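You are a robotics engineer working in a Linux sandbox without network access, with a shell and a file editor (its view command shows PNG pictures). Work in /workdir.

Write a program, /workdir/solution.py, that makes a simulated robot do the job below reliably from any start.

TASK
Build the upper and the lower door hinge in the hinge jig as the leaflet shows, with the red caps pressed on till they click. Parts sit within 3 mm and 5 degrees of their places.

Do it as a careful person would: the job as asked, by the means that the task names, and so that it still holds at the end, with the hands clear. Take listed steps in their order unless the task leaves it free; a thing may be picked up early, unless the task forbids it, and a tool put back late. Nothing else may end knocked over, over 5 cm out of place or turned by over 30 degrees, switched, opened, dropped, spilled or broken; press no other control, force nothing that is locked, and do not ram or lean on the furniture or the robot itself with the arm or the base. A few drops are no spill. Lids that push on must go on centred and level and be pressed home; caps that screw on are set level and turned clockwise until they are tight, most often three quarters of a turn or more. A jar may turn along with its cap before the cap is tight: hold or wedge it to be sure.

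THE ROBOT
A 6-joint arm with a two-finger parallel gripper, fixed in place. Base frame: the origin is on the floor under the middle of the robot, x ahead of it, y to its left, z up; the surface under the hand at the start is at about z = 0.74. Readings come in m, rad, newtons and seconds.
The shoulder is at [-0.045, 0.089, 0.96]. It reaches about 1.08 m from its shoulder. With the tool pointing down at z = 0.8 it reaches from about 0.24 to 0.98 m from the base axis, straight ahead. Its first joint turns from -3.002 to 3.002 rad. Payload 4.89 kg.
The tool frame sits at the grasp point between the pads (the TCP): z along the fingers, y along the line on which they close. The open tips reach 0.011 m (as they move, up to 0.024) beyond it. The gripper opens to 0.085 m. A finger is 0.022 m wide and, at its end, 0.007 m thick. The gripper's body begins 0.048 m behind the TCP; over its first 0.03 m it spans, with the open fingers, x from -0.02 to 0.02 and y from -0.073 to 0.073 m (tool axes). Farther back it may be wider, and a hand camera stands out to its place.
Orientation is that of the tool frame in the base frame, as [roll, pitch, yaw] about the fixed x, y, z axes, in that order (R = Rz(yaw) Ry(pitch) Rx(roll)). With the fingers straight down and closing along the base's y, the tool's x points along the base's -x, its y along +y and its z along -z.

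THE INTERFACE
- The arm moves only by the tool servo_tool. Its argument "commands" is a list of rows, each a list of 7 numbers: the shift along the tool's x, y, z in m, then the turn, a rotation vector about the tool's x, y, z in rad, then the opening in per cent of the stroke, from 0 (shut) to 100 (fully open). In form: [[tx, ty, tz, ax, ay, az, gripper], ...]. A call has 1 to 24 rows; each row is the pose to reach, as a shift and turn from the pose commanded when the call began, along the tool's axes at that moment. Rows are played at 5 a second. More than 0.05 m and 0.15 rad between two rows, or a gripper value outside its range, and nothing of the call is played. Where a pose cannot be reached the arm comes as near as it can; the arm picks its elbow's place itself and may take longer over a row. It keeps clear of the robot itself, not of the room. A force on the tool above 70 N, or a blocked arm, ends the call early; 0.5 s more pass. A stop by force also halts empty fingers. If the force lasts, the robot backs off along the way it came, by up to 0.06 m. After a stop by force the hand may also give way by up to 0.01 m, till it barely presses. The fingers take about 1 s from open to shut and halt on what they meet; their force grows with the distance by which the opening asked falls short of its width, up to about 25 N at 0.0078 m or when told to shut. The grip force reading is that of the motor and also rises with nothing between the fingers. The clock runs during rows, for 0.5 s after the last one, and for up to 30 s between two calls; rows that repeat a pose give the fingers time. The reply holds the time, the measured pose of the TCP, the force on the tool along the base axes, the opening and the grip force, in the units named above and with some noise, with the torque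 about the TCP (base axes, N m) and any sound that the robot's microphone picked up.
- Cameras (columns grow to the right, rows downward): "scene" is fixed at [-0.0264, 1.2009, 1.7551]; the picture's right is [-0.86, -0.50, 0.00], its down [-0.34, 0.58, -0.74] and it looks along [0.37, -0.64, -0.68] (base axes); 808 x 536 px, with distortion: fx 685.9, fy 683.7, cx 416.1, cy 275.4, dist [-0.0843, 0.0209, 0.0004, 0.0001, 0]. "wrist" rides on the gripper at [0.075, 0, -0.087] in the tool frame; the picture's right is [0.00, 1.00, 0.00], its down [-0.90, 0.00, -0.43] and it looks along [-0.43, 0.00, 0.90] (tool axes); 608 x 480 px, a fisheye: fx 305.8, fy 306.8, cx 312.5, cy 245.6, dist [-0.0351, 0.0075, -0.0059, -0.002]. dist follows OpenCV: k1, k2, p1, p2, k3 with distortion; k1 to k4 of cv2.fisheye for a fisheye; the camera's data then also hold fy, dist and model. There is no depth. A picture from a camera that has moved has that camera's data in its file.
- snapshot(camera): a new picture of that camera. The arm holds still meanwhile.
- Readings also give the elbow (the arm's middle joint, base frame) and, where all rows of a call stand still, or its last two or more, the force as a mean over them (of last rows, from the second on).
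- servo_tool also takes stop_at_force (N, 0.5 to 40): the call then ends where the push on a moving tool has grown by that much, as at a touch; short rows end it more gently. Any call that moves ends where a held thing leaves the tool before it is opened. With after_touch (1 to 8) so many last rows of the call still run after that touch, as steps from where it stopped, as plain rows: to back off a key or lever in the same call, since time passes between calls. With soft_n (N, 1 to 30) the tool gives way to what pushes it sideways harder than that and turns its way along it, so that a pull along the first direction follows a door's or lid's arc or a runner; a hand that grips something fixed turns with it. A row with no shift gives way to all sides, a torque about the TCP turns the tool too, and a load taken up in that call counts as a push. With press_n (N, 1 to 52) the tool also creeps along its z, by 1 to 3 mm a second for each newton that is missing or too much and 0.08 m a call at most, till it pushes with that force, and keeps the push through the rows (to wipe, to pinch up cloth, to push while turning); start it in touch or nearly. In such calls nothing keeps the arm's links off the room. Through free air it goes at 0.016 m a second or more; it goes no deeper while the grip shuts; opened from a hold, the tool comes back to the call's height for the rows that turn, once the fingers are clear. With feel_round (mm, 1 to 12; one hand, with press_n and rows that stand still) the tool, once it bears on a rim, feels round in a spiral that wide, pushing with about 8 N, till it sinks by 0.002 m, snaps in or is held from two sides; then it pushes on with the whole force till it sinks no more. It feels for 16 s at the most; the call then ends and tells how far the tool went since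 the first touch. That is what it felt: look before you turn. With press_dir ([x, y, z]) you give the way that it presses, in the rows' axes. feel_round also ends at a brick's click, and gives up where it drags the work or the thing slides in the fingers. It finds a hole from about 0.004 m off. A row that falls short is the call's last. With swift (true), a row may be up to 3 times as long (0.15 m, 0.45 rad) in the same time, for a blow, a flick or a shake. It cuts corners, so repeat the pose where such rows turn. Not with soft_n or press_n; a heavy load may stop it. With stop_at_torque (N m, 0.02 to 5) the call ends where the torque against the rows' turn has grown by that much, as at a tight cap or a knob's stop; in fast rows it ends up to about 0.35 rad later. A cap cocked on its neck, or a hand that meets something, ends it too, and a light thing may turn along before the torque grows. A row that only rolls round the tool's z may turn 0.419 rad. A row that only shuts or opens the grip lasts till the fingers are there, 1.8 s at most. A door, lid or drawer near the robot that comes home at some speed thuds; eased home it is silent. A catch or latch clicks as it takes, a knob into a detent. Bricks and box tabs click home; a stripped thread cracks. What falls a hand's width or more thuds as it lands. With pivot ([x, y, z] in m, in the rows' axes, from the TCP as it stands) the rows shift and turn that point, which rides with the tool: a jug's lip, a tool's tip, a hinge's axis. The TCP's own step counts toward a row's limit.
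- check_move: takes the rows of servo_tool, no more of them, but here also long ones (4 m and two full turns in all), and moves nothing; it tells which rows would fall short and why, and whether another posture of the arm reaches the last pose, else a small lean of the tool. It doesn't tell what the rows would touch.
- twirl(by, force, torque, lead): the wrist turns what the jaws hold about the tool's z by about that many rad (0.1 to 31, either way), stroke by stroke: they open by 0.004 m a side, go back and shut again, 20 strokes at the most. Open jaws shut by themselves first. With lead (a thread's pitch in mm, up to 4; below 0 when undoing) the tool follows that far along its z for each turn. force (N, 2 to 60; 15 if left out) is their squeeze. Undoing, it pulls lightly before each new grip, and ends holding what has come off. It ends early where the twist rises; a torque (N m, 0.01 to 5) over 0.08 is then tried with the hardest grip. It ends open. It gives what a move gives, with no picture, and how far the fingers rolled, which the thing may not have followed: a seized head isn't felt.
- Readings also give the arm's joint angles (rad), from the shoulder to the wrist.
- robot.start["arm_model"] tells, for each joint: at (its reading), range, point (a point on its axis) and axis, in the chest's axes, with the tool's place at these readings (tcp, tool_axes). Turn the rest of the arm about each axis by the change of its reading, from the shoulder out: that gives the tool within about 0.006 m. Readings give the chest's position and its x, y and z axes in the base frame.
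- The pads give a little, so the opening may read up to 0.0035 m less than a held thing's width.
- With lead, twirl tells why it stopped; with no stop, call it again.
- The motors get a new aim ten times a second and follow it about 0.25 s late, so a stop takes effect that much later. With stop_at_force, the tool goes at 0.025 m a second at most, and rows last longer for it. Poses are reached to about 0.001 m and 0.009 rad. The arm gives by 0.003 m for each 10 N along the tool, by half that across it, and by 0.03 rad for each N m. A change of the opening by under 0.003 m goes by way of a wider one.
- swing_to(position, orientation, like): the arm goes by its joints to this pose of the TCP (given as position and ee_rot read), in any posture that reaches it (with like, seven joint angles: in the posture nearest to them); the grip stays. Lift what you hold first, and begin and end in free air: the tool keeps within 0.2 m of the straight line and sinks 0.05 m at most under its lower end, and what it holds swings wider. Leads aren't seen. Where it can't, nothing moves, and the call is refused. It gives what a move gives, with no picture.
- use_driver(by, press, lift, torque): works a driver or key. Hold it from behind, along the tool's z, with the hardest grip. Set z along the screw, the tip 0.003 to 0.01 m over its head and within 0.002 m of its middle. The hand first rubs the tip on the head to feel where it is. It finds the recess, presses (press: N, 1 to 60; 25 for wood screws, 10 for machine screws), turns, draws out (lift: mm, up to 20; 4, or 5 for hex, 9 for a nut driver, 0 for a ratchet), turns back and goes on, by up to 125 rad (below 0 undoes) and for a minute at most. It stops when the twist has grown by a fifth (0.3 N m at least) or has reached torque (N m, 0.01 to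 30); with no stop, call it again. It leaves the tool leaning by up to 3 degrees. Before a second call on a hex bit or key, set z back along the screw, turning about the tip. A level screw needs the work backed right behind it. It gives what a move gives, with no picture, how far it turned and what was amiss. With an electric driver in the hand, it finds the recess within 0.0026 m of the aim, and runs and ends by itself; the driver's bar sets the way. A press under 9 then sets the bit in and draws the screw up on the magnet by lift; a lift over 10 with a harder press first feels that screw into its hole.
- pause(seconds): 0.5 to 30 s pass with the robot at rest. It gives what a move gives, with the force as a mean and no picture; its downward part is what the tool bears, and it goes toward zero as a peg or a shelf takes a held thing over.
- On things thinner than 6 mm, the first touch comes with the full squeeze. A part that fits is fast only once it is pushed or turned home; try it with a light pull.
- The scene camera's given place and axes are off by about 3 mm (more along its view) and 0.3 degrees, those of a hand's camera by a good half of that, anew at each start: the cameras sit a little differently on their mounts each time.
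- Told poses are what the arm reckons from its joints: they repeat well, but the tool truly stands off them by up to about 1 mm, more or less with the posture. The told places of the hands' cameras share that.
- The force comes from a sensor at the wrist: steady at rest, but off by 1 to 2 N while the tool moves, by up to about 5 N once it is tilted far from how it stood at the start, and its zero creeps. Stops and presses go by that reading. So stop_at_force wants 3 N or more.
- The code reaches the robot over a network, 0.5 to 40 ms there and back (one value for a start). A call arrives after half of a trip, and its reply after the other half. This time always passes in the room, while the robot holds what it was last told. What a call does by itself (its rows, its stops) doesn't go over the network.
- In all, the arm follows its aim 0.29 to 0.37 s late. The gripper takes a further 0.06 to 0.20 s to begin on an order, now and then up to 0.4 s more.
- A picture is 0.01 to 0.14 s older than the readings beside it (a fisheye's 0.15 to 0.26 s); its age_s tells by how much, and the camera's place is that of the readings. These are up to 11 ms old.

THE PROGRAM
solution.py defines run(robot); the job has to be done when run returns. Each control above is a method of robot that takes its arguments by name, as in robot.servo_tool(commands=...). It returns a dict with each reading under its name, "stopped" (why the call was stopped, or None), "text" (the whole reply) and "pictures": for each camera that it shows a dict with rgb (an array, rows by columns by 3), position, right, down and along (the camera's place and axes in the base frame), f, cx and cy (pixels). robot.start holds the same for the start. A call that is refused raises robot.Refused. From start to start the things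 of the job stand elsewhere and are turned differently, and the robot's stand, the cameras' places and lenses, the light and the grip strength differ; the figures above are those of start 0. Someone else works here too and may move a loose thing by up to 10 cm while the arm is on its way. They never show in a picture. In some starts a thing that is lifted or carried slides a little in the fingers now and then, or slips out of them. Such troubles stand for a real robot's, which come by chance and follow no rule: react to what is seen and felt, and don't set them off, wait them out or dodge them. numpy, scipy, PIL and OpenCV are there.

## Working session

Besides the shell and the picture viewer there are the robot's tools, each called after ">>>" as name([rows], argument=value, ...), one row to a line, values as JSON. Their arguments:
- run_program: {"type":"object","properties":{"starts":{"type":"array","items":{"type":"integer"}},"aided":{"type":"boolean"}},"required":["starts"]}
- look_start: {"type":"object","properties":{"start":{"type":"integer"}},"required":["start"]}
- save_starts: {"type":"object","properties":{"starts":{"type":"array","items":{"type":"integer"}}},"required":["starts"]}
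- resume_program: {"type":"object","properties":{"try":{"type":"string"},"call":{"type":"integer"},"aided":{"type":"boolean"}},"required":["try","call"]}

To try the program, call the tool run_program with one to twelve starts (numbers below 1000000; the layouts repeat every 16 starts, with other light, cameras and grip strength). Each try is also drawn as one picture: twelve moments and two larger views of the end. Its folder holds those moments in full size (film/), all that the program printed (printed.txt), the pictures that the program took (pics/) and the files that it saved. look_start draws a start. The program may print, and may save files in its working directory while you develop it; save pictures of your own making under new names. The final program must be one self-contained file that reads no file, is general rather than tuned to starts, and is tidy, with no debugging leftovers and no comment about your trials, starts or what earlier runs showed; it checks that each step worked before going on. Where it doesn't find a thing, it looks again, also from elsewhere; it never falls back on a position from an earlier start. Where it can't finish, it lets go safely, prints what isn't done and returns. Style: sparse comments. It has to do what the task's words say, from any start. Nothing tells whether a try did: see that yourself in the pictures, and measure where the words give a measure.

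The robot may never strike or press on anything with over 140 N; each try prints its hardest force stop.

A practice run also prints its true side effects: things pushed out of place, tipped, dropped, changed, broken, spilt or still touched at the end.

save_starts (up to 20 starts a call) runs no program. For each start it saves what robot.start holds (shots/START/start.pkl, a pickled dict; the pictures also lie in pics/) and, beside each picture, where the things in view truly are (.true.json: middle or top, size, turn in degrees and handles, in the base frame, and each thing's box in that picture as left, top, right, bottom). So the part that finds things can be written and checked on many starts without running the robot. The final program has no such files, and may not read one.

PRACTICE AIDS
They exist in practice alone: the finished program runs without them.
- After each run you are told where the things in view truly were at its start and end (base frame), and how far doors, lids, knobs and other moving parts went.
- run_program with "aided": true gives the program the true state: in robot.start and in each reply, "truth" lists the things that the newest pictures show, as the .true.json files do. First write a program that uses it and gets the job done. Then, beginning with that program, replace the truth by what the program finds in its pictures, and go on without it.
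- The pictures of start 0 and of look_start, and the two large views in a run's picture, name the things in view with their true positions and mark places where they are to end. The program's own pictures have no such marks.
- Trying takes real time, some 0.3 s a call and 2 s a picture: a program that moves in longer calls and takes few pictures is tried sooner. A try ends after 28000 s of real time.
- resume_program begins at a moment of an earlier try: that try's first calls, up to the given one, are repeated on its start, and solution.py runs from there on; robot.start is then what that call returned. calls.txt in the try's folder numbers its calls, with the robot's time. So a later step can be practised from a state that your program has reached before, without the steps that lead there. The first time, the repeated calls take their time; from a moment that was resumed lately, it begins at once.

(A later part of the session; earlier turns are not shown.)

View /workdir/tmp/a.png

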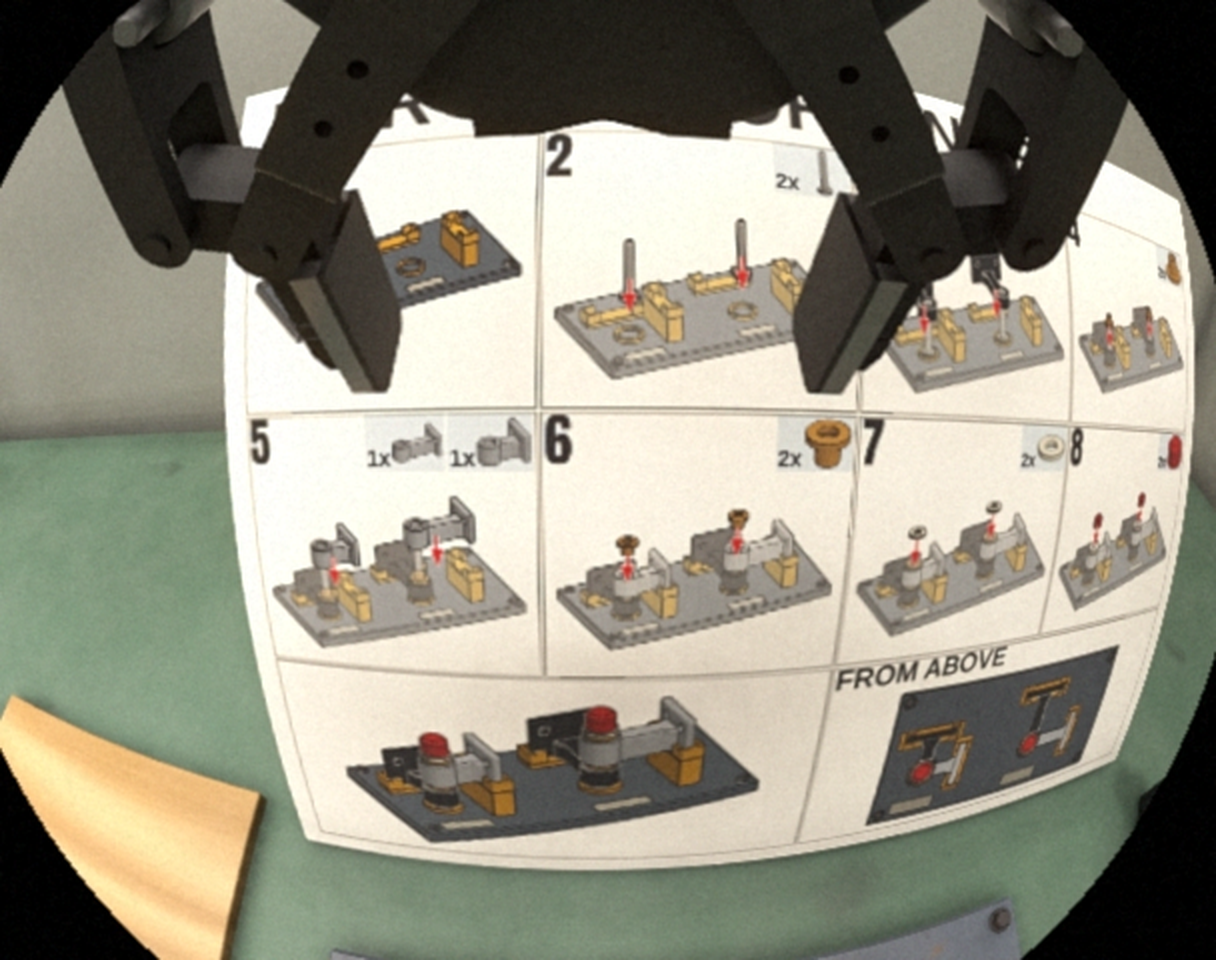

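View /workdir/tmp/c.png

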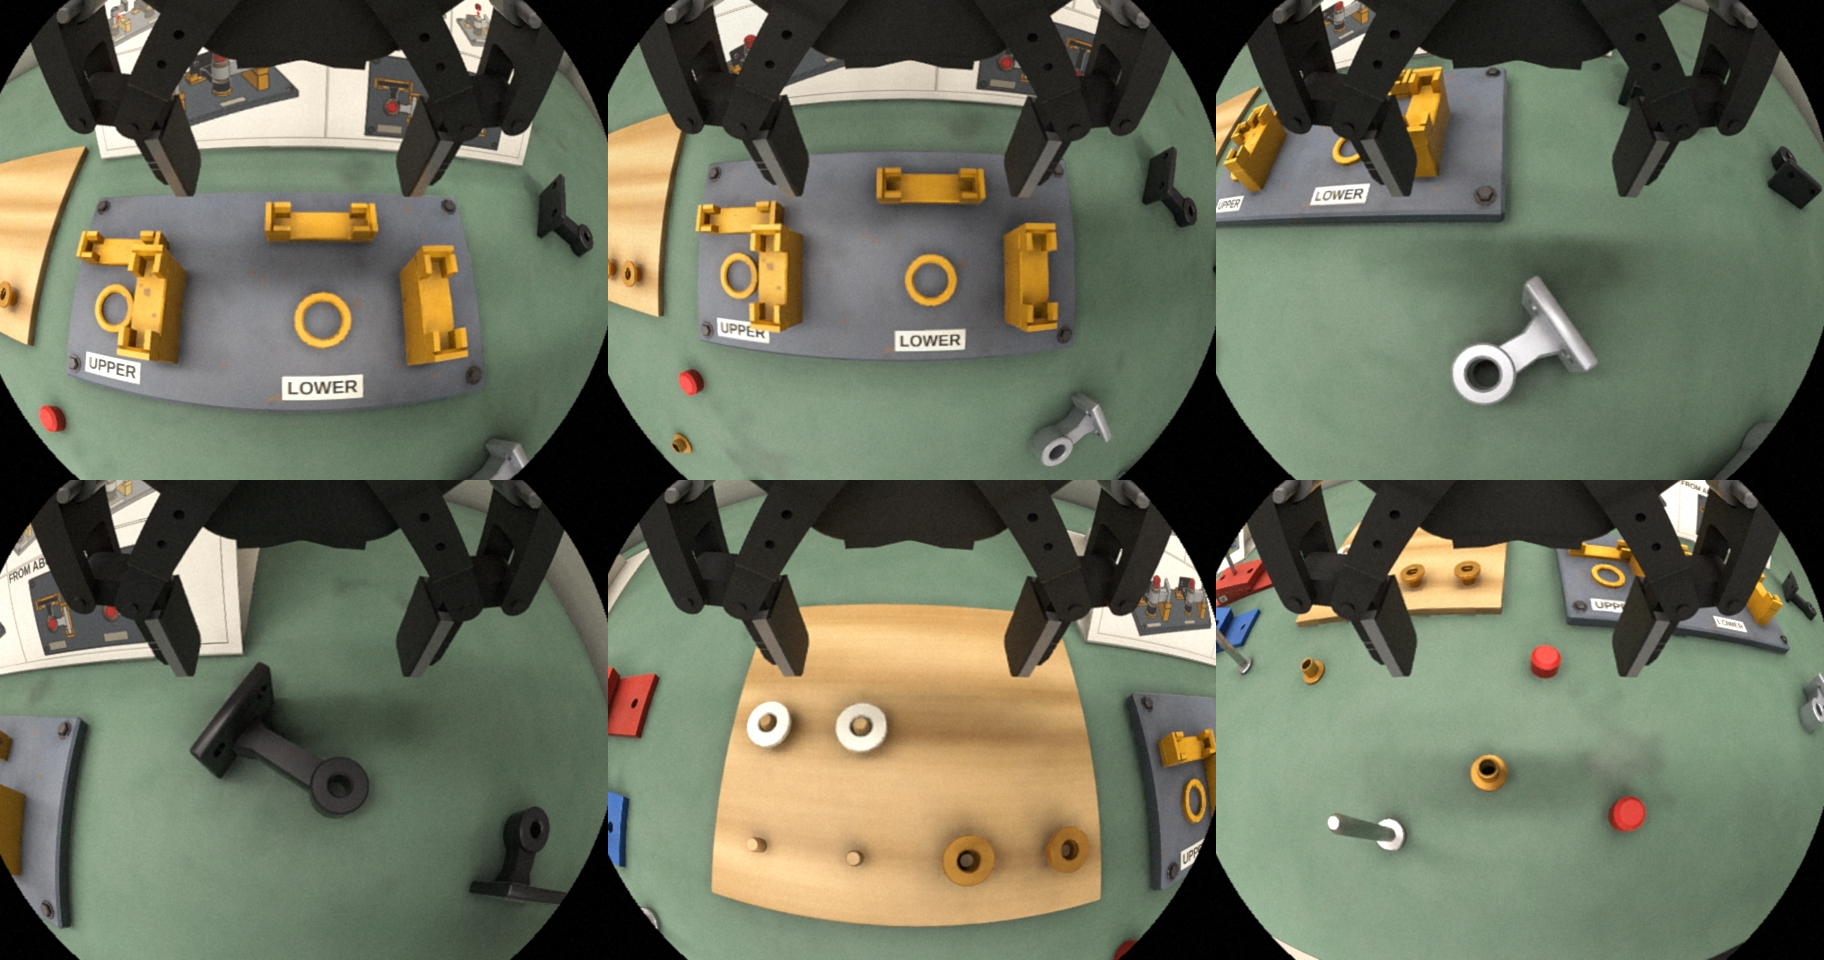

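```bash
cd /workdir
cat > solution.py <<'E'
import numpy as np, pickle
from scipy.spatial.transform import Rotation as Rot

def down(yaw, tilt=0.0):
    R = Rot.from_euler('z', yaw).as_matrix() @ np.diag([-1.0, 1, -1])
    return R @ Rot.from_euler('y', tilt).as_matrix()

def run(robot):
    s = robot.start
    st = {'r': s, 'p': np.array(s['position']), 'R': Rot.from_euler('xyz', s['ee_rot']).as_matrix()}
    log = []; errs = []
    def go(p, R, g=100, hold=2):
        p = np.array(p, float)
        while True:
            p0, R0 = st['p'], st['R']
            d = R0.T @ (p - p0); w = Rot.from_matrix(R0.T @ R).as_rotvec()
            n = int(max(np.linalg.norm(d) / 0.045, np.linalg.norm(w) / 0.14)) + 1
            k = min(n, 20)
            rows = [[*(d * i / n), *(w * i / n), g] for i in range(1, k + 1)]
            rows += [rows[-1]] * hold
            st['r'] = r = robot.servo_tool(commands=rows)
            st['p'] = p0 + R0 @ d * k / n; st['R'] = R0 @ Rot.from_rotvec(w * k / n).as_matrix()
            if r['stopped']: print(r['text'])
            if k == n: break
        e = np.array(r['position']) - p
        er = Rot.from_matrix(Rot.from_euler('xyz', r['ee_rot']).as_matrix() @ R.T).as_rotvec()
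        errs.append((p.round(4), (e * 1000).round(2), (er * 1000).round(1), r['finger_gap'], r['grip_force']))
    def snap(tag):
        r = robot.snapshot(camera='wrist')
        log.append((tag, st['r'], r))
    def cam_at(tag, c, yaw, tilt, g=100):
        R = down(yaw, tilt)
        go(np.array(c) - R @ np.array([0.075, 0, -0.087]), R, g)
        snap(tag)
    def tcp_at(tag, c, yaw, tilt=0, g=100, hold=2):
        go(c, down(yaw, tilt), g, hold); snap(tag)
    cam_at('leaflet', [0.66, 0.14, 1.05], 0, -0.75)
    cam_at('leaflet', [0.68, 0.14, 1.02], 0, -0.85)
    cam_at('leaflet', [0.66, 0.24, 0.93], 0, -0.75)
    go([0.6, 0.22, 0.95], down(0))
    for yaw in (0, 1.57, 0, -1.57, -2.6):
        for y in (0.19, 0.31):
            c = np.array([0.60, y, 0.83]) + down(yaw) @ np.array([-0.03, 0, 0])
            tcp_at('jig', c, yaw)
    go([0.55, 0.22, 0.9], down(0))
    tcp_at('jig', [0.55, 0.19, 0.81], 0, 0.4)
    tcp_at('jig', [0.55, 0.31, 0.81], 0, 0.4)
    go([0.55, 0.22, 0.9], down(0))
    for name, (x, y), z in (('sleaf', (0.447, 0.091), 0.80), ('lleaf', (0.347, -0.055), 0.80), ('sbr', (0.581, -0.184), 0.80), ('lbr', (0.645, -0.048), 0.80)):
        go([x, y, 0.88], down(0))
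        for yaw, off in ((0, -0.06), (-1.57, 0.0), (1.57, 0.0)):
            tcp_at(name, np.array([x, y, z]) + down(yaw) @ np.array([off, 0, 0]), yaw)
        go([x, y, 0.88], down(0))
    go([0.45, 0.4, 0.9], down(0))
    tcp_at('cap', [0.483, 0.406, 0.77], 0)
    tcp_at('cap', [0.45, 0.406, 0.77], 0, 0.35)
    go([0.45, 0.4, 0.88], down(0))
    go([0.482, 0.608, 0.88], down(0))
    tcp_at('bush', [0.53, 0.608, 0.775], 0)
    tcp_at('bush', [0.482, 0.608, 0.77], 0)
    tcp_at('bush', [0.46, 0.608, 0.77], 0, 0.35)
    go([0.482, 0.608, 0.88], down(0))
    go([0.499, 0.728, 0.88], down(0))
    tcp_at('pin', [0.55, 0.728, 0.84], 0)
    tcp_at('pin', [0.499, 0.728, 0.81], 0)
    tcp_at('pin', [0.48, 0.728, 0.79], 0, 0.4)
    go([0.48, 0.728, 0.88], down(0))
    go([0.6, 0.55, 0.88], down(0))
    tcp_at('board', [0.575, 0.5, 0.79], 0)
    tcp_at('board', [0.64, 0.5, 0.79], 0)
    tcp_at('board', [0.62, 0.6, 0.79], 0, 0.35)
    tcp_at('board', [0.70, 0.6, 0.79], 0)
    go([0.5, 0.5, 0.95], down(0))
    go([0.42, -0.2, 0.95], down(0))
    for g in (100, 70, 50, 35, 28, 20, 10, 0):
        tcp_at('grip', [0.45, -0.25, 0.83], 0, 0, g, 5)
    for k in range(10):
        go([0.45 + 0.0003 * k, -0.25, 0.83], down(0), 0)
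    for k in range(6):
        go([0.4527, -0.25, 0.83 - 0.005 * k], down(0), 0)
    for k in range(3):
        go([0.4527, -0.25, 0.805], down(0), 0)
    r = robot.servo_tool(commands=[[0, 0, 0.03, 0, 0, 0, 0], [0, 0, 0.05, 0, 0, 0, 0]], stop_at_force=4)
    print(r['text'], list(r.keys()))
    r = robot.servo_tool(commands=[[0, 0, 0, 0, 0, 0, 0]] * 3)
    print(r['text'])
    r = robot.servo_tool(commands=[[0, 0, -0.03, 0, 0, 0, 0]] * 3)
    print(r['text'])
    print(robot.check_move(commands=[[-0.8, 0, 0, 0, 0, 0, 0]]))
    pickle.dump((log, errs), open('log.pkl', 'wb'))
E
```

```text
(no output)
```

>>> run_program(starts=[0])

```text
start 0: the program ran to its end; ended at 198 s after 141 calls; force stops 0; side effects: none; picture: runs/003_start0/film.png
truly, at the start (base frame, m): hinge pin middle [0.499, 0.728, 0.777], turned -43.0 degrees; short hinge bracket middle [0.581, -0.184, 0.76], turned 66.0 degrees; short hinge leaf middle [0.447, 0.091, 0.758], turned -147.0 degrees; flanged bush middle [0.4, 0.445, 0.748], turned 130.0 degrees; flanged bush middle [0.575, 0.523, 0.758], turned -92.0 degrees; nylon washer middle [0.643, 0.625, 0.761], turned -92.0 degrees; hinge pin middle [0.355, 0.508, 0.777], turned -76.0 degrees; long hinge bracket middle [0.645, -0.048, 0.76], turned -31.0 degrees; long hinge leaf middle [0.347, -0.055, 0.758], turned 30.0 degrees; flanged bush middle [0.482, 0.608, 0.748], turned 30.0 degrees; flanged bush middle [0.573, 0.471, 0.758], turned -92.0 degrees; nylon washer middle [0.641, 0.573, 0.761], turned -92.0 degrees; red locking cap middle [0.37, 0.357, 0.748], turned -172.0 degrees; red locking cap middle [0.483, 0.406, 0.748], turned -97.0 degrees
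truly, at the end (base frame, m): hinge pin middle [0.499, 0.728, 0.777], turned -43.0 degrees; short hinge bracket middle [0.581, -0.184, 0.76], turned 66.0 degrees; short hinge leaf middle [0.447, 0.091, 0.758], turned -147.0 degrees; flanged bush middle [0.4, 0.445, 0.748], turned 130.0 degrees; flanged bush middle [0.575, 0.523, 0.758], turned -92.0 degrees; nylon washer middle [0.643, 0.625, 0.761], turned -92.0 degrees; hinge pin middle [0.355, 0.508, 0.777], turned -76.0 degrees; long hinge bracket middle [0.645, -0.048, 0.76], turned -31.0 degrees; long hinge leaf middle [0.347, -0.055, 0.758], turned 30.0 degrees; flanged bush middle [0.482, 0.608, 0.748], turned 30.0 degrees; flanged bush middle [0.573, 0.471, 0.758], turned -92.0 degrees; nylon washer middle [0.641, 0.573, 0.761], turned -92.0 degrees; red locking cap middle [0.37, 0.357, 0.748], turned -172.0 degrees; red locking cap middle [0.483, 0.406, 0.748], turned -97.0 degrees
t: 195.4
position: [0.4527, -0.2509, 0.7642]
ee_rot: [-3.141, 0.0, -3.138]
force: [-0.2, 0.4, 1.2]
torque: [-0.04, -0.05, 0.0]
finger_gap: 0.0
grip_force: 18.8
joint angles: [-0.86, 0.393, 0.0, 2.262, 2.655, 1.571, -0.864]
elbow: [0.171, -0.1191, 1.353]
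joints allow a turn about the tool's z of: [3.84, -2.094]
chest position: [-0.0001, -0.0001, 0.96]
chest axes: [[1.0, 0.0, 0.0], [0.0, 1.0, 0.0], [0.0, 0.0, 1.0]]
stopped in row 2: the force on the tool changed by as much as was asked; the commanded pose now lies on the row's line, as far along as the tool got ['stopped', 'text', 't', 'position', 'ee_rot', 'force', 'torque', 'finger_gap', 'grip_force', 'joint angles', 'elbow', "joints allow a turn about the tool's z of", 'chest position', 'chest axes', 'stopped in row 2', 'pictures']
t: 196.7
position: [0.4526, -0.2508, 0.7642]
ee_rot: [-3.141, 0.0, -3.138]
force: [0.0, 0.6, 0.3]
mean force: [0.03, 0.35, 0.51]
torque: [-0.11, -0.02, 0.02]
finger_gap: 0.0
grip_force: 18.7
joint angles: [-0.86, 0.393, 0.0, 2.262, 2.655, 1.571, -0.864]
elbow: [0.171, -0.1191, 1.353]
joints allow a turn about the tool's z of: [3.84, -2.094]
chest position: [-0.0001, -0.0001, 0.96]
chest axes: [[1.0, 0.0, 0.0], [0.0, 1.0, 0.0], [0.0, 0.0, 1.0]]
t: 197.9
position: [0.4527, -0.2503, 0.7938]
ee_rot: [-3.141, 0.0, -3.138]
force: [-0.3, 0.5, 0.0]
mean force: [-0.42, 0.5, 0.07]
torque: [-0.08, -0.04, 0.0]
finger_gap: 0.0
grip_force: 17.9
joint angles: [-0.86, 0.314, 0.0, 2.25, 2.564, 1.571, -0.864]
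elbow: [0.1511, -0.0949, 1.3639]
joints allow a turn about the tool's z of: [3.84, -2.094]
chest position: [-0.0001, -0.0001, 0.96]
chest axes: [[1.0, 0.0, 0.0], [0.0, 1.0, 0.0], [0.0, 0.0, 1.0]]
{'stopped': None, 'text': 'would fall short: row 1 (row 1: joint 3 at its end (1 is at the shoulder); short by 0.302 m and 0.0 rad; no clear posture reaches the last pose from here)', 'would fall short': 'row 1 (row 1: joint 3 at its end (1 is at the shoulder); short by 0.302 m and 0.0 rad; no clear posture reaches the last pose from here)', 'pictures': {}}
```

```bash
cd /workdir; python3 - <<'E'
import pickle, numpy as np
from PIL import Image, ImageDraw
log,errs=pickle.load(open('runs/003_start0/log.pkl','rb'))
for e in errs[8:22]+errs[-27:]: print(*e)
print([ (i,l[0]) for i,l in enumerate(log)])
def sheet(idx,name,cols=3,sc=1):
    rows=(len(idx)+cols-1)//cols
    im=Image.new('RGB',(608*cols,480*rows))
    for j,i in enumerate(idx):
        a=Image.fromarray(log[i][2]['pictures']['wrist']['rgb']).rotate(180)
        ImageDraw.Draw(a).text((5,460),str(i),fill='white')
        im.paste(a,((j%cols)*608,(j//cols)*480))
    im.save(name)
sheet([0,1,2,3,13,14],'tmp/a.png')
sheet([15,16,18,21,22,24],'tmp/b.png')
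sheet([27,28,30,31,33,34,35,37,43],'tmp/c.png')
E
```

```text
[0.63 0.19 0.83] [ 0.2 -0.4  0.3] [ 5.6 -2.   3.6] 0.0853 0.0
[0.63 0.31 0.83] [-0.6  0.   0.1] [1.6 0.  3.6] 0.0853 0.0
[0.6  0.16 0.83] [-0.32 -0.2   0.4 ] [-1.   3.6 -0.6] 0.0853 0.1
[0.6  0.28 0.83] [-0.12  0.1   0.1 ] [ 2.  -1.6 -2.6] 0.0853 0.0
[0.5743 0.1745 0.83  ] [-0.19 -0.33  0.2 ] [ 2.4 -3.2  1.4] 0.0853 0.0
[0.5743 0.2945 0.83  ] [-0.39  0.37  0.1 ] [-1.4 -0.8  1.4] 0.0853 0.0
[0.55 0.22 0.9 ] [ 0.  -0.2  0.3] [-1.6  1.  -0.6] 0.0853 0.0
[0.55 0.19 0.81] [-0.5 -0.2  0.4] [5.2 0.  1.4] 0.0853 0.0
[0.55 0.31 0.81] [-0.2  0.  -0.3] [ 5.2 -2.   1.4] 0.0853 0.0
[0.55 0.22 0.9 ] [ 0.2 -0.5  0. ] [1.6 2.  3.6] 0.0853 0.2
[0.447 0.091 0.88 ] [-0.3 -0.3 -0.3] [1.6 2.  3.6] 0.0853 0.1
[0.507 0.091 0.8  ] [ 0.2 -0.1  0.1] [1.6 2.  3.6] 0.0853 0.2
[0.447 0.091 0.8  ] [-0.2 -0.7  0.2] [-0.  -1.6 -2.6] 0.0853 0.1
[0.447 0.091 0.8  ] [-0.1 -0.4  0.4] [2.  1.6 0.6] 0.0853 0.0
[ 0.45 -0.25  0.83] [0.  0.  0.5] [-0.6 -0.   3.6] 0.0853 0.0
[ 0.45 -0.25  0.83] [0.  0.  0.5] [-0.6 -0.   3.6] 0.0593 0.1
[ 0.45 -0.25  0.83] [0.  0.  0.5] [-0.6 -0.   3.6] 0.0424 0.1
[ 0.45 -0.25  0.83] [0.  0.  0.5] [-0.6 -0.   3.6] 0.0299 0.0
[ 0.45 -0.25  0.83] [0.  0.  0.5] [-0.6 -0.   3.6] 0.0239 0.1
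[ 0.45 -0.25  0.83] [0.  0.  0.5] [-0.6 -0.   3.6] 0.0172 0.1
[ 0.45 -0.25  0.83] [0.  0.  0.5] [-0.6 -0.   3.6] 0.0083 0.0
[ 0.45 -0.25  0.83] [0.  0.  0.5] [-0.6 -0.   3.6] 0.0 18.4
[ 0.45 -0.25  0.83] [0.  0.  0.5] [-0.6 -0.   3.6] 0.0 17.9
[ 0.4503 -0.25    0.83  ] [-0.3  0.   0.5] [-0.6 -0.   3.6] 0.0 18.3
[ 0.4506 -0.25    0.83  ] [-0.6  0.   0.5] [-0.6 -0.   3.6] 0.0 18.5
[ 0.4509 -0.25    0.83  ] [ 0.2 -0.5  0.3] [-0.6 -0.   3.6] 0.0 18.6
[ 0.4512 -0.25    0.83  ] [-0.1 -0.5  0.3] [-0.6 -0.   3.6] 0.0 18.1
[ 0.4515 -0.25    0.83  ] [-0.4 -0.5  0.3] [-0.6 -0.   3.6] 0.0 18.1
[ 0.4518 -0.25    0.83  ] [-0.7 -0.5  0.3] [-0.6 -0.   3.6] 0.0 18.4
[ 0.4521 -0.25    0.83  ] [-0.1  0.1  0.5] [-0.6 -0.   3.6] 0.0 18.1
[ 0.4524 -0.25    0.83  ] [-0.4  0.1  0.5] [-0.6 -0.   3.6] 0.0 18.1
[ 0.4527 -0.25    0.83  ] [-0.2 -0.8  0.2] [-0.6 -0.   3.6] 0.0 18.2
[ 0.4527 -0.25    0.83  ] [-0.2 -0.8  0.2] [-0.6 -0.   3.6] 0.0 17.9
[ 0.4527 -0.25    0.825 ] [ 0.1 -0.7  0.2] [-0.6 -0.   3.6] 0.0 18.2
[ 0.4527 -0.25    0.82  ] [-0.3 -0.9  0. ] [-0.6 -0.   3.6] 0.0 18.5
[ 0.4527 -0.25    0.815 ] [-0.6 -0.3  0.3] [-0.6 -0.   3.6] 0.0 18.1
[ 0.4527 -0.25    0.81  ] [-0.3 -0.3  0.1] [-0.6 -0.   3.6] 0.0 18.0
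[ 0.4527 -0.25    0.805 ] [-0.2 -0.1 -0.1] [-0.6 -0.   3.6] 0.0 18.0
[ 0.4527 -0.25    0.805 ] [-0.2 -0.1  0. ] [-0.6 -0.   3.6] 0.0 17.9
[ 0.4527 -0.25    0.805 ] [-0.2 -0.1  0. ] [-0.6 -0.   3.6] 0.0 18.1
[ 0.4527 -0.25    0.805 ] [-0.2 -0.1  0. ] [-0.6 -0.   3.6] 0.0 18.4
[(0, 'leaflet'), (1, 'leaflet'), (2, 'leaflet'), (3, 'jig'), (4, 'jig'), (5, 'jig'), (6, 'jig'), (7, 'jig'), (8, 'jig'), (9, 'jig'), (10, 'jig'), (11, 'jig'), (12, 'jig'), (13, 'jig'), (14, 'jig'), (15, 'sleaf'), (16, 'sleaf'), (17, 'sleaf'), (18, 'lleaf'), (19, 'lleaf'), (20, 'lleaf'), (21, 'sbr'), (22, 'sbr'), (23, 'sbr'), (24, 'lbr'), (25, 'lbr'), (26, 'lbr'), (27, 'cap'), (28, 'cap'), (29, 'bush'), (30, 'bush'), (31, 'bush'), (32, 'pin'), (33, 'pin'), (34, 'pin'), (35, 'board'), (36, 'board'), (37, 'board'), (38, 'board'), (39, 'grip'), (40, 'grip'), (41, 'grip'), (42, 'grip'), (43, 'grip'), (44, 'grip'), (45, 'grip'), (46, 'grip')]
```

View /workdir/tmp/a.png

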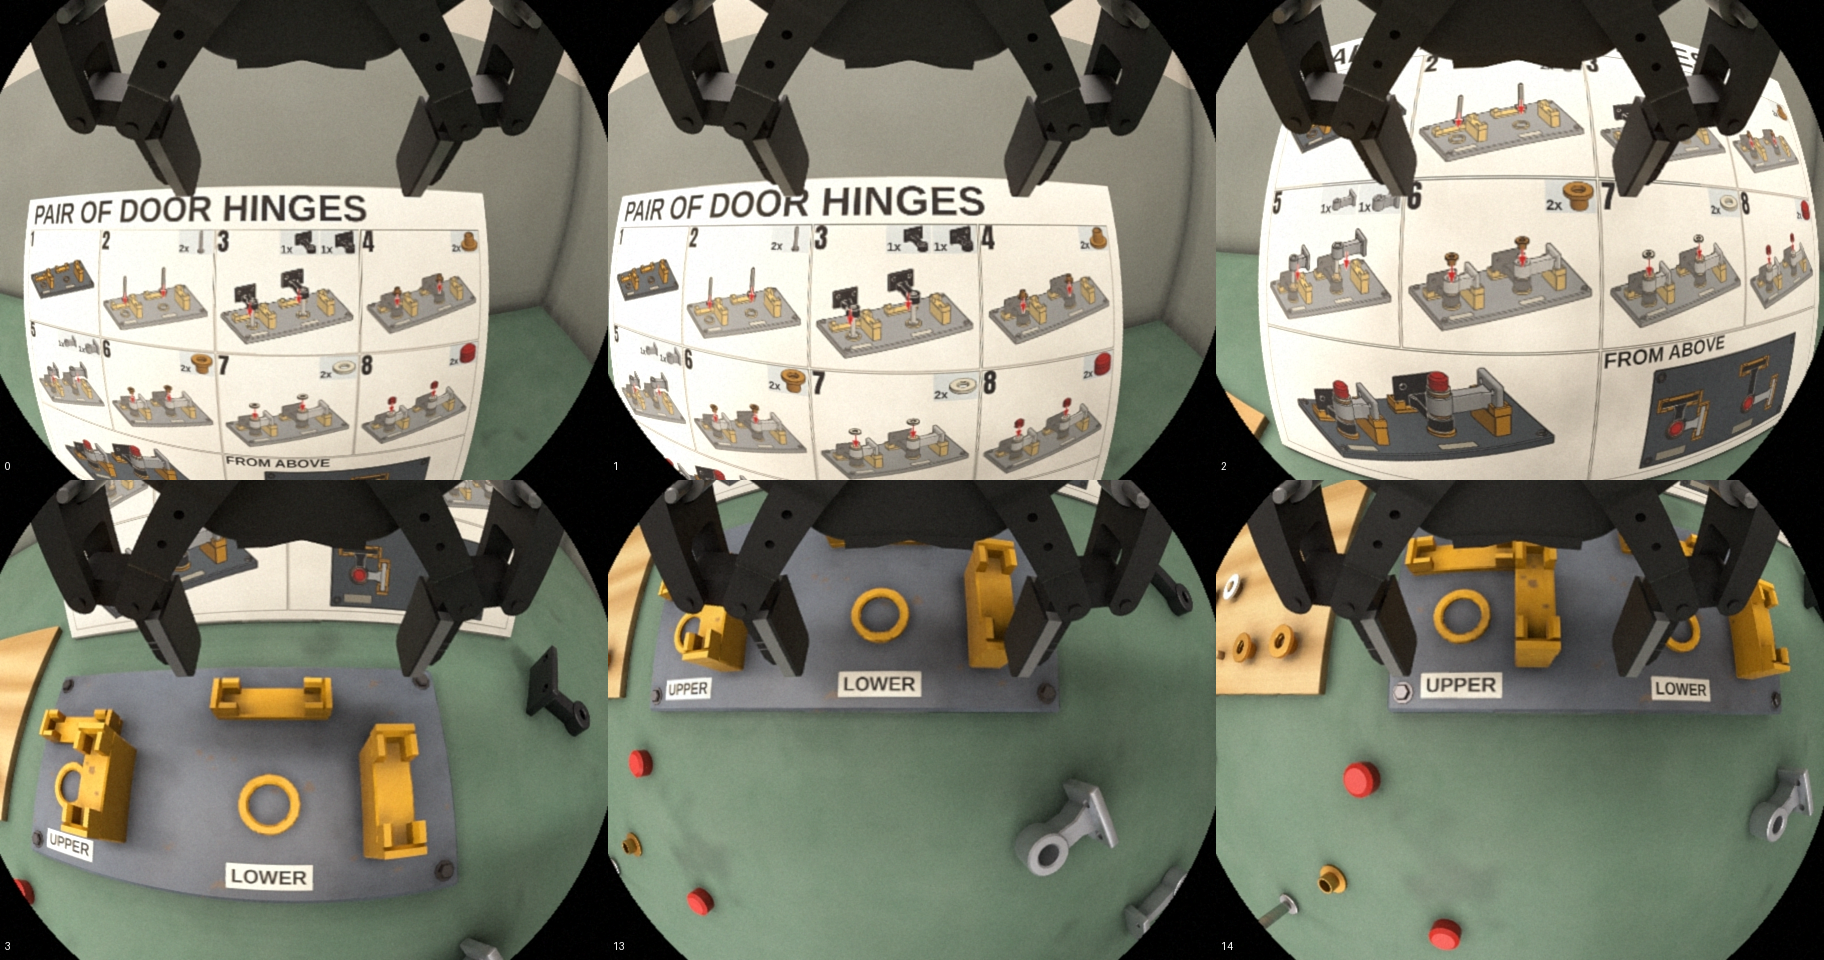

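View /workdir/tmp/b.png

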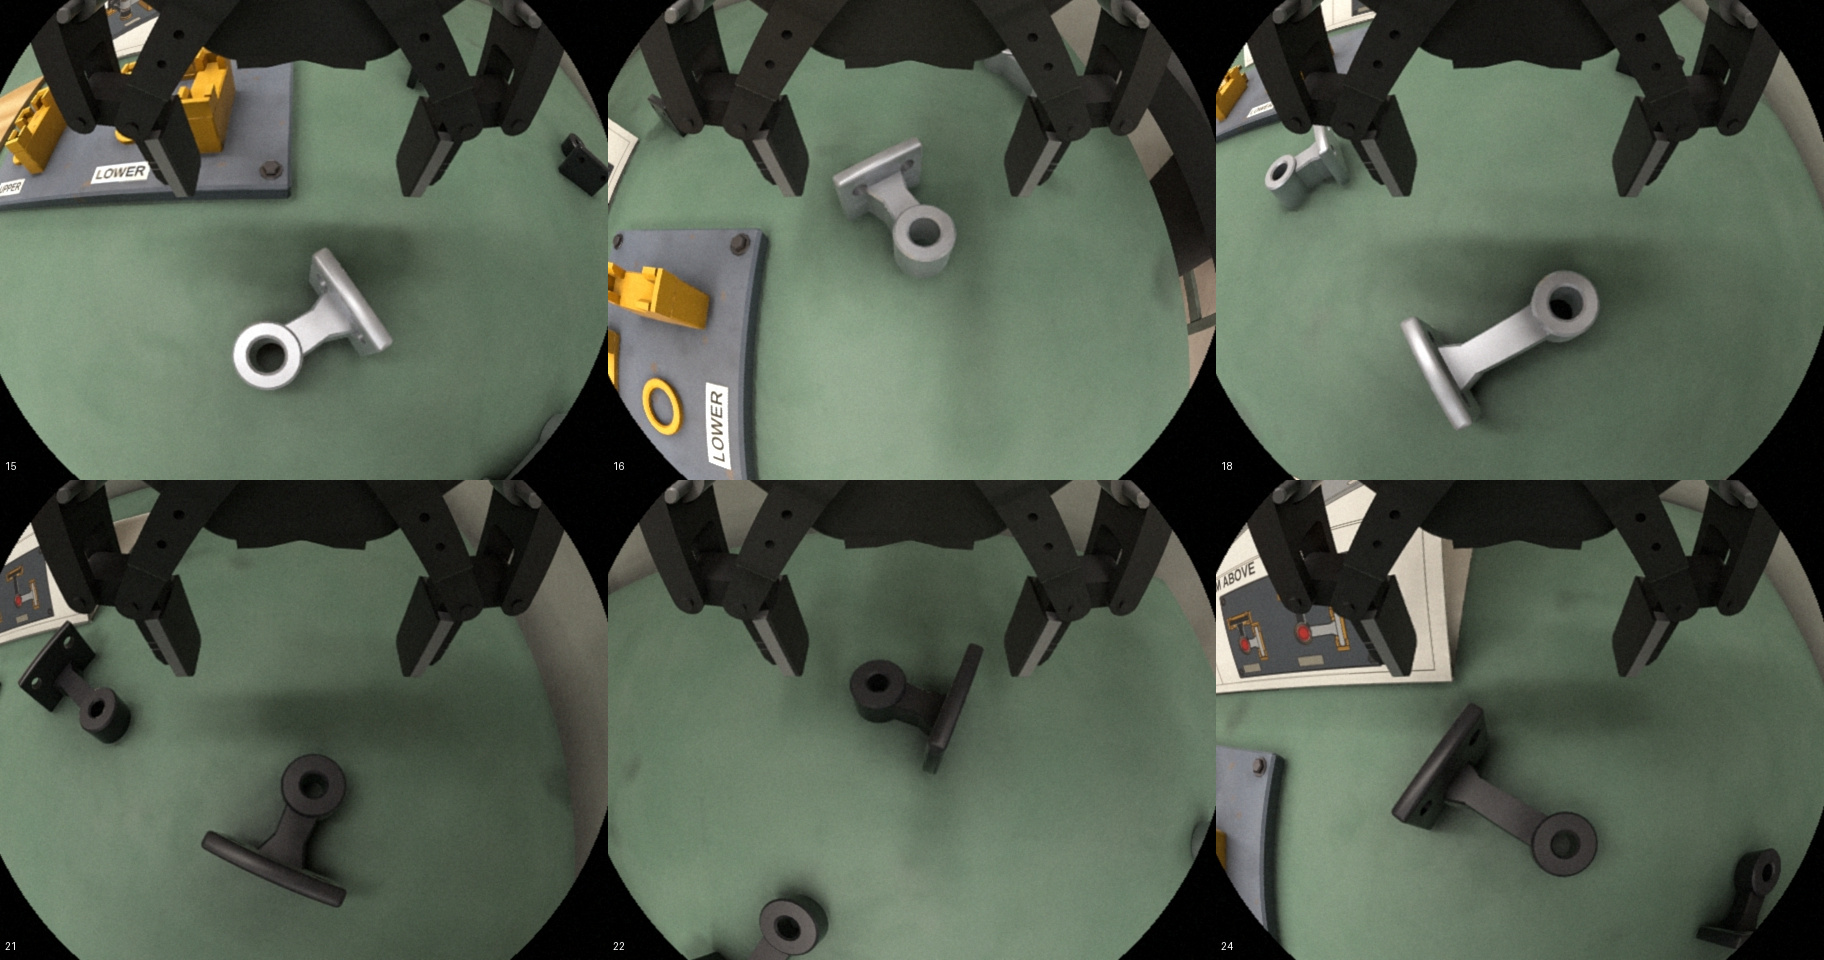

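View /workdir/tmp/c.png

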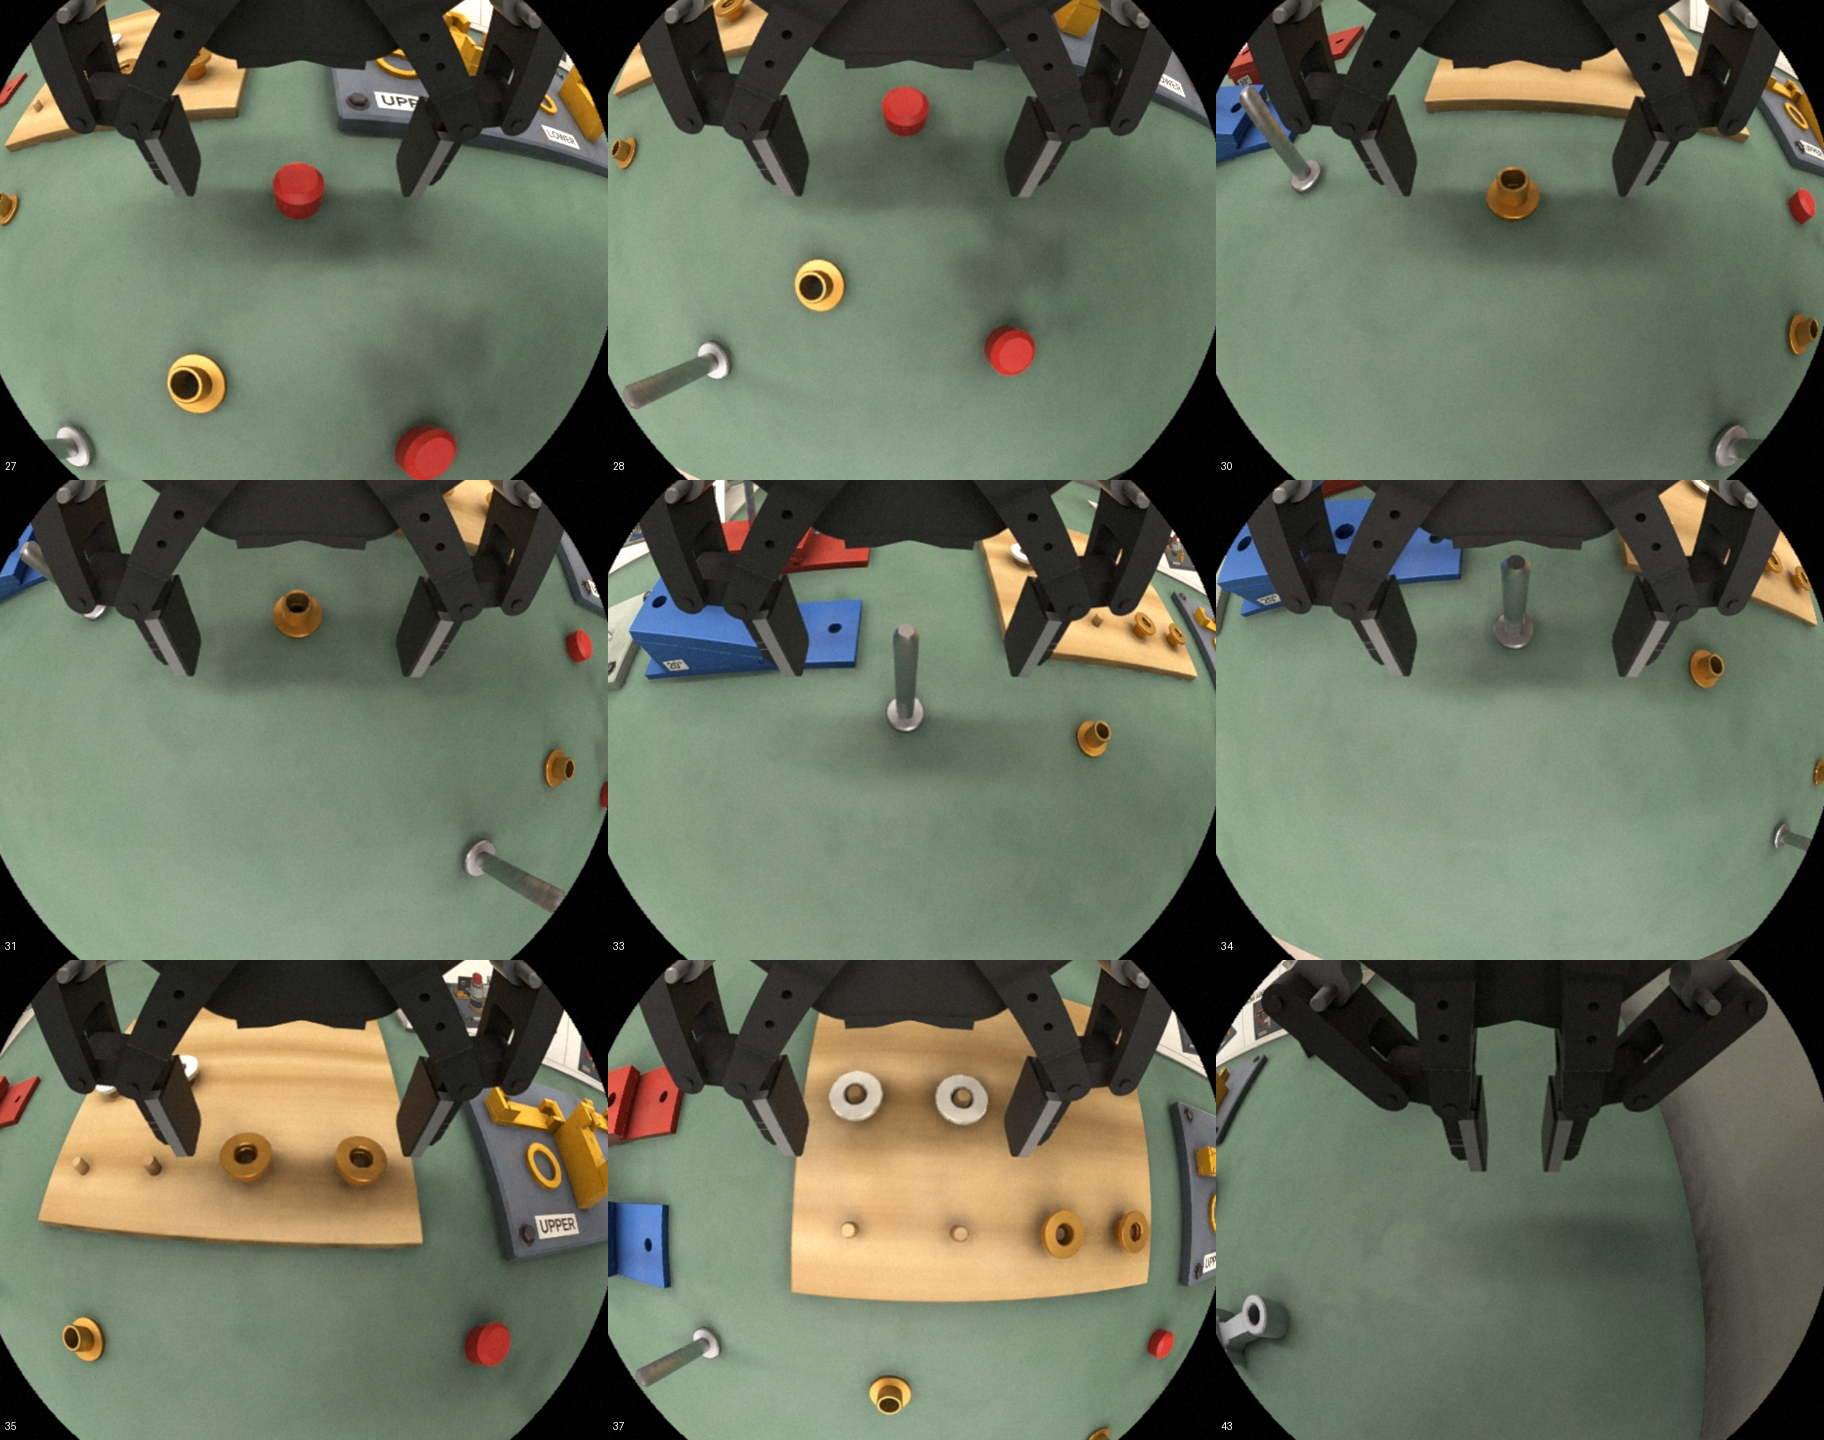

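```bash
cd /workdir
mkdir -p dev; cat > dev/geo.py <<'E'
import numpy as np, cv2
from scipy.spatial.transform import Rotation as Rot
class View:
    def __init__(s,pic,fix=np.zeros(6)):
        s.pic=pic; s.rgb=np.asarray(pic['rgb']); s.fish=pic['model']=='fisheye'
        s.f=np.array([pic['f'],pic['fy']]); s.c=np.array([pic['cx'],pic['cy']]); s.k=np.array(pic['dist'],float)
        u,_,vt=np.linalg.svd(np.array([pic['right'],pic['down'],pic['along']],float).T); s.R0=u@vt
        s.p0=np.array(pic['position'],float); s.mount(fix)
    def mount(s,fix):
        s.p=s.p0+s.R0@fix[:3]; s.R=s.R0@Rot.from_rotvec(fix[3:]).as_matrix()
    def project(s,P):
        q=(P-s.p)@s.R; k=s.k
        r=np.hypot(q[...,0],q[...,1])+1e-12; t=np.arctan2(r,q[...,2]); t2=t*t
        d=t*(1+t2*(k[0]+t2*(k[1]+t2*(k[2]+t2*k[3]))))
        return q[...,:2]*(d/r)[...,None]*s.f+s.c
def ortho(v,c,yaw,z,w,h,res):
    u,vv=np.meshgrid((np.arange(int(w/res))+.5)*res-w/2,h/2-(np.arange(int(h/res))+.5)*res)
    ca,sa=np.cos(yaw),np.sin(yaw)
    P=np.stack([c[0]+ca*u-sa*vv,c[1]+sa*u+ca*vv,np.full_like(u,z)],-1)
    uv=v.project(P).astype(np.float32)
    return cv2.remap(v.rgb,uv[...,0],uv[...,1],cv2.INTER_CUBIC)
def grid(im,w,h,res,step=0.01):
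    im=im.copy(); ov=im.copy()
    for k in range(-30,31):
        x=int(round((k*step+w/2)/res-.5)); y=int(round((h/2-k*step)/res-.5))
        cv2.line(ov,(x,0),(x,im.shape[0]),(0,255,255),1); cv2.line(ov,(0,y),(im.shape[1],y),(0,255,255),1)
    im=cv2.addWeighted(im,.75,ov,.25,0)
    for k in range(-30,31):
        x=int(round((k*step+w/2)/res-.5)); y=int(round((h/2-k*step)/res-.5))
        cv2.putText(im,str(int(round(k*step*1000))),(x+1,10),0,.35,(255,255,255)); cv2.putText(im,str(int(round(k*step*1000))),(0,y-1),0,.35,(255,255,255))
    return im
def save(n,im): cv2.imwrite(n,im[...,::-1])
E
cd dev; python3 - <<'E'
from geo import *
import pickle
log,_=pickle.load(open('../runs/003_start0/log.pkl','rb'))
V=[View(l[2]['pictures']['wrist']) for l in log]
a=[grid(ortho(V[i],(0.595,0.235),-np.pi/2,0.752,0.30,0.15,0.0002),0.30,0.15,0.0002) for i in (3,6)]
save('../tmp/a.png',np.vstack(a))
E
```

```text
(no output)
```

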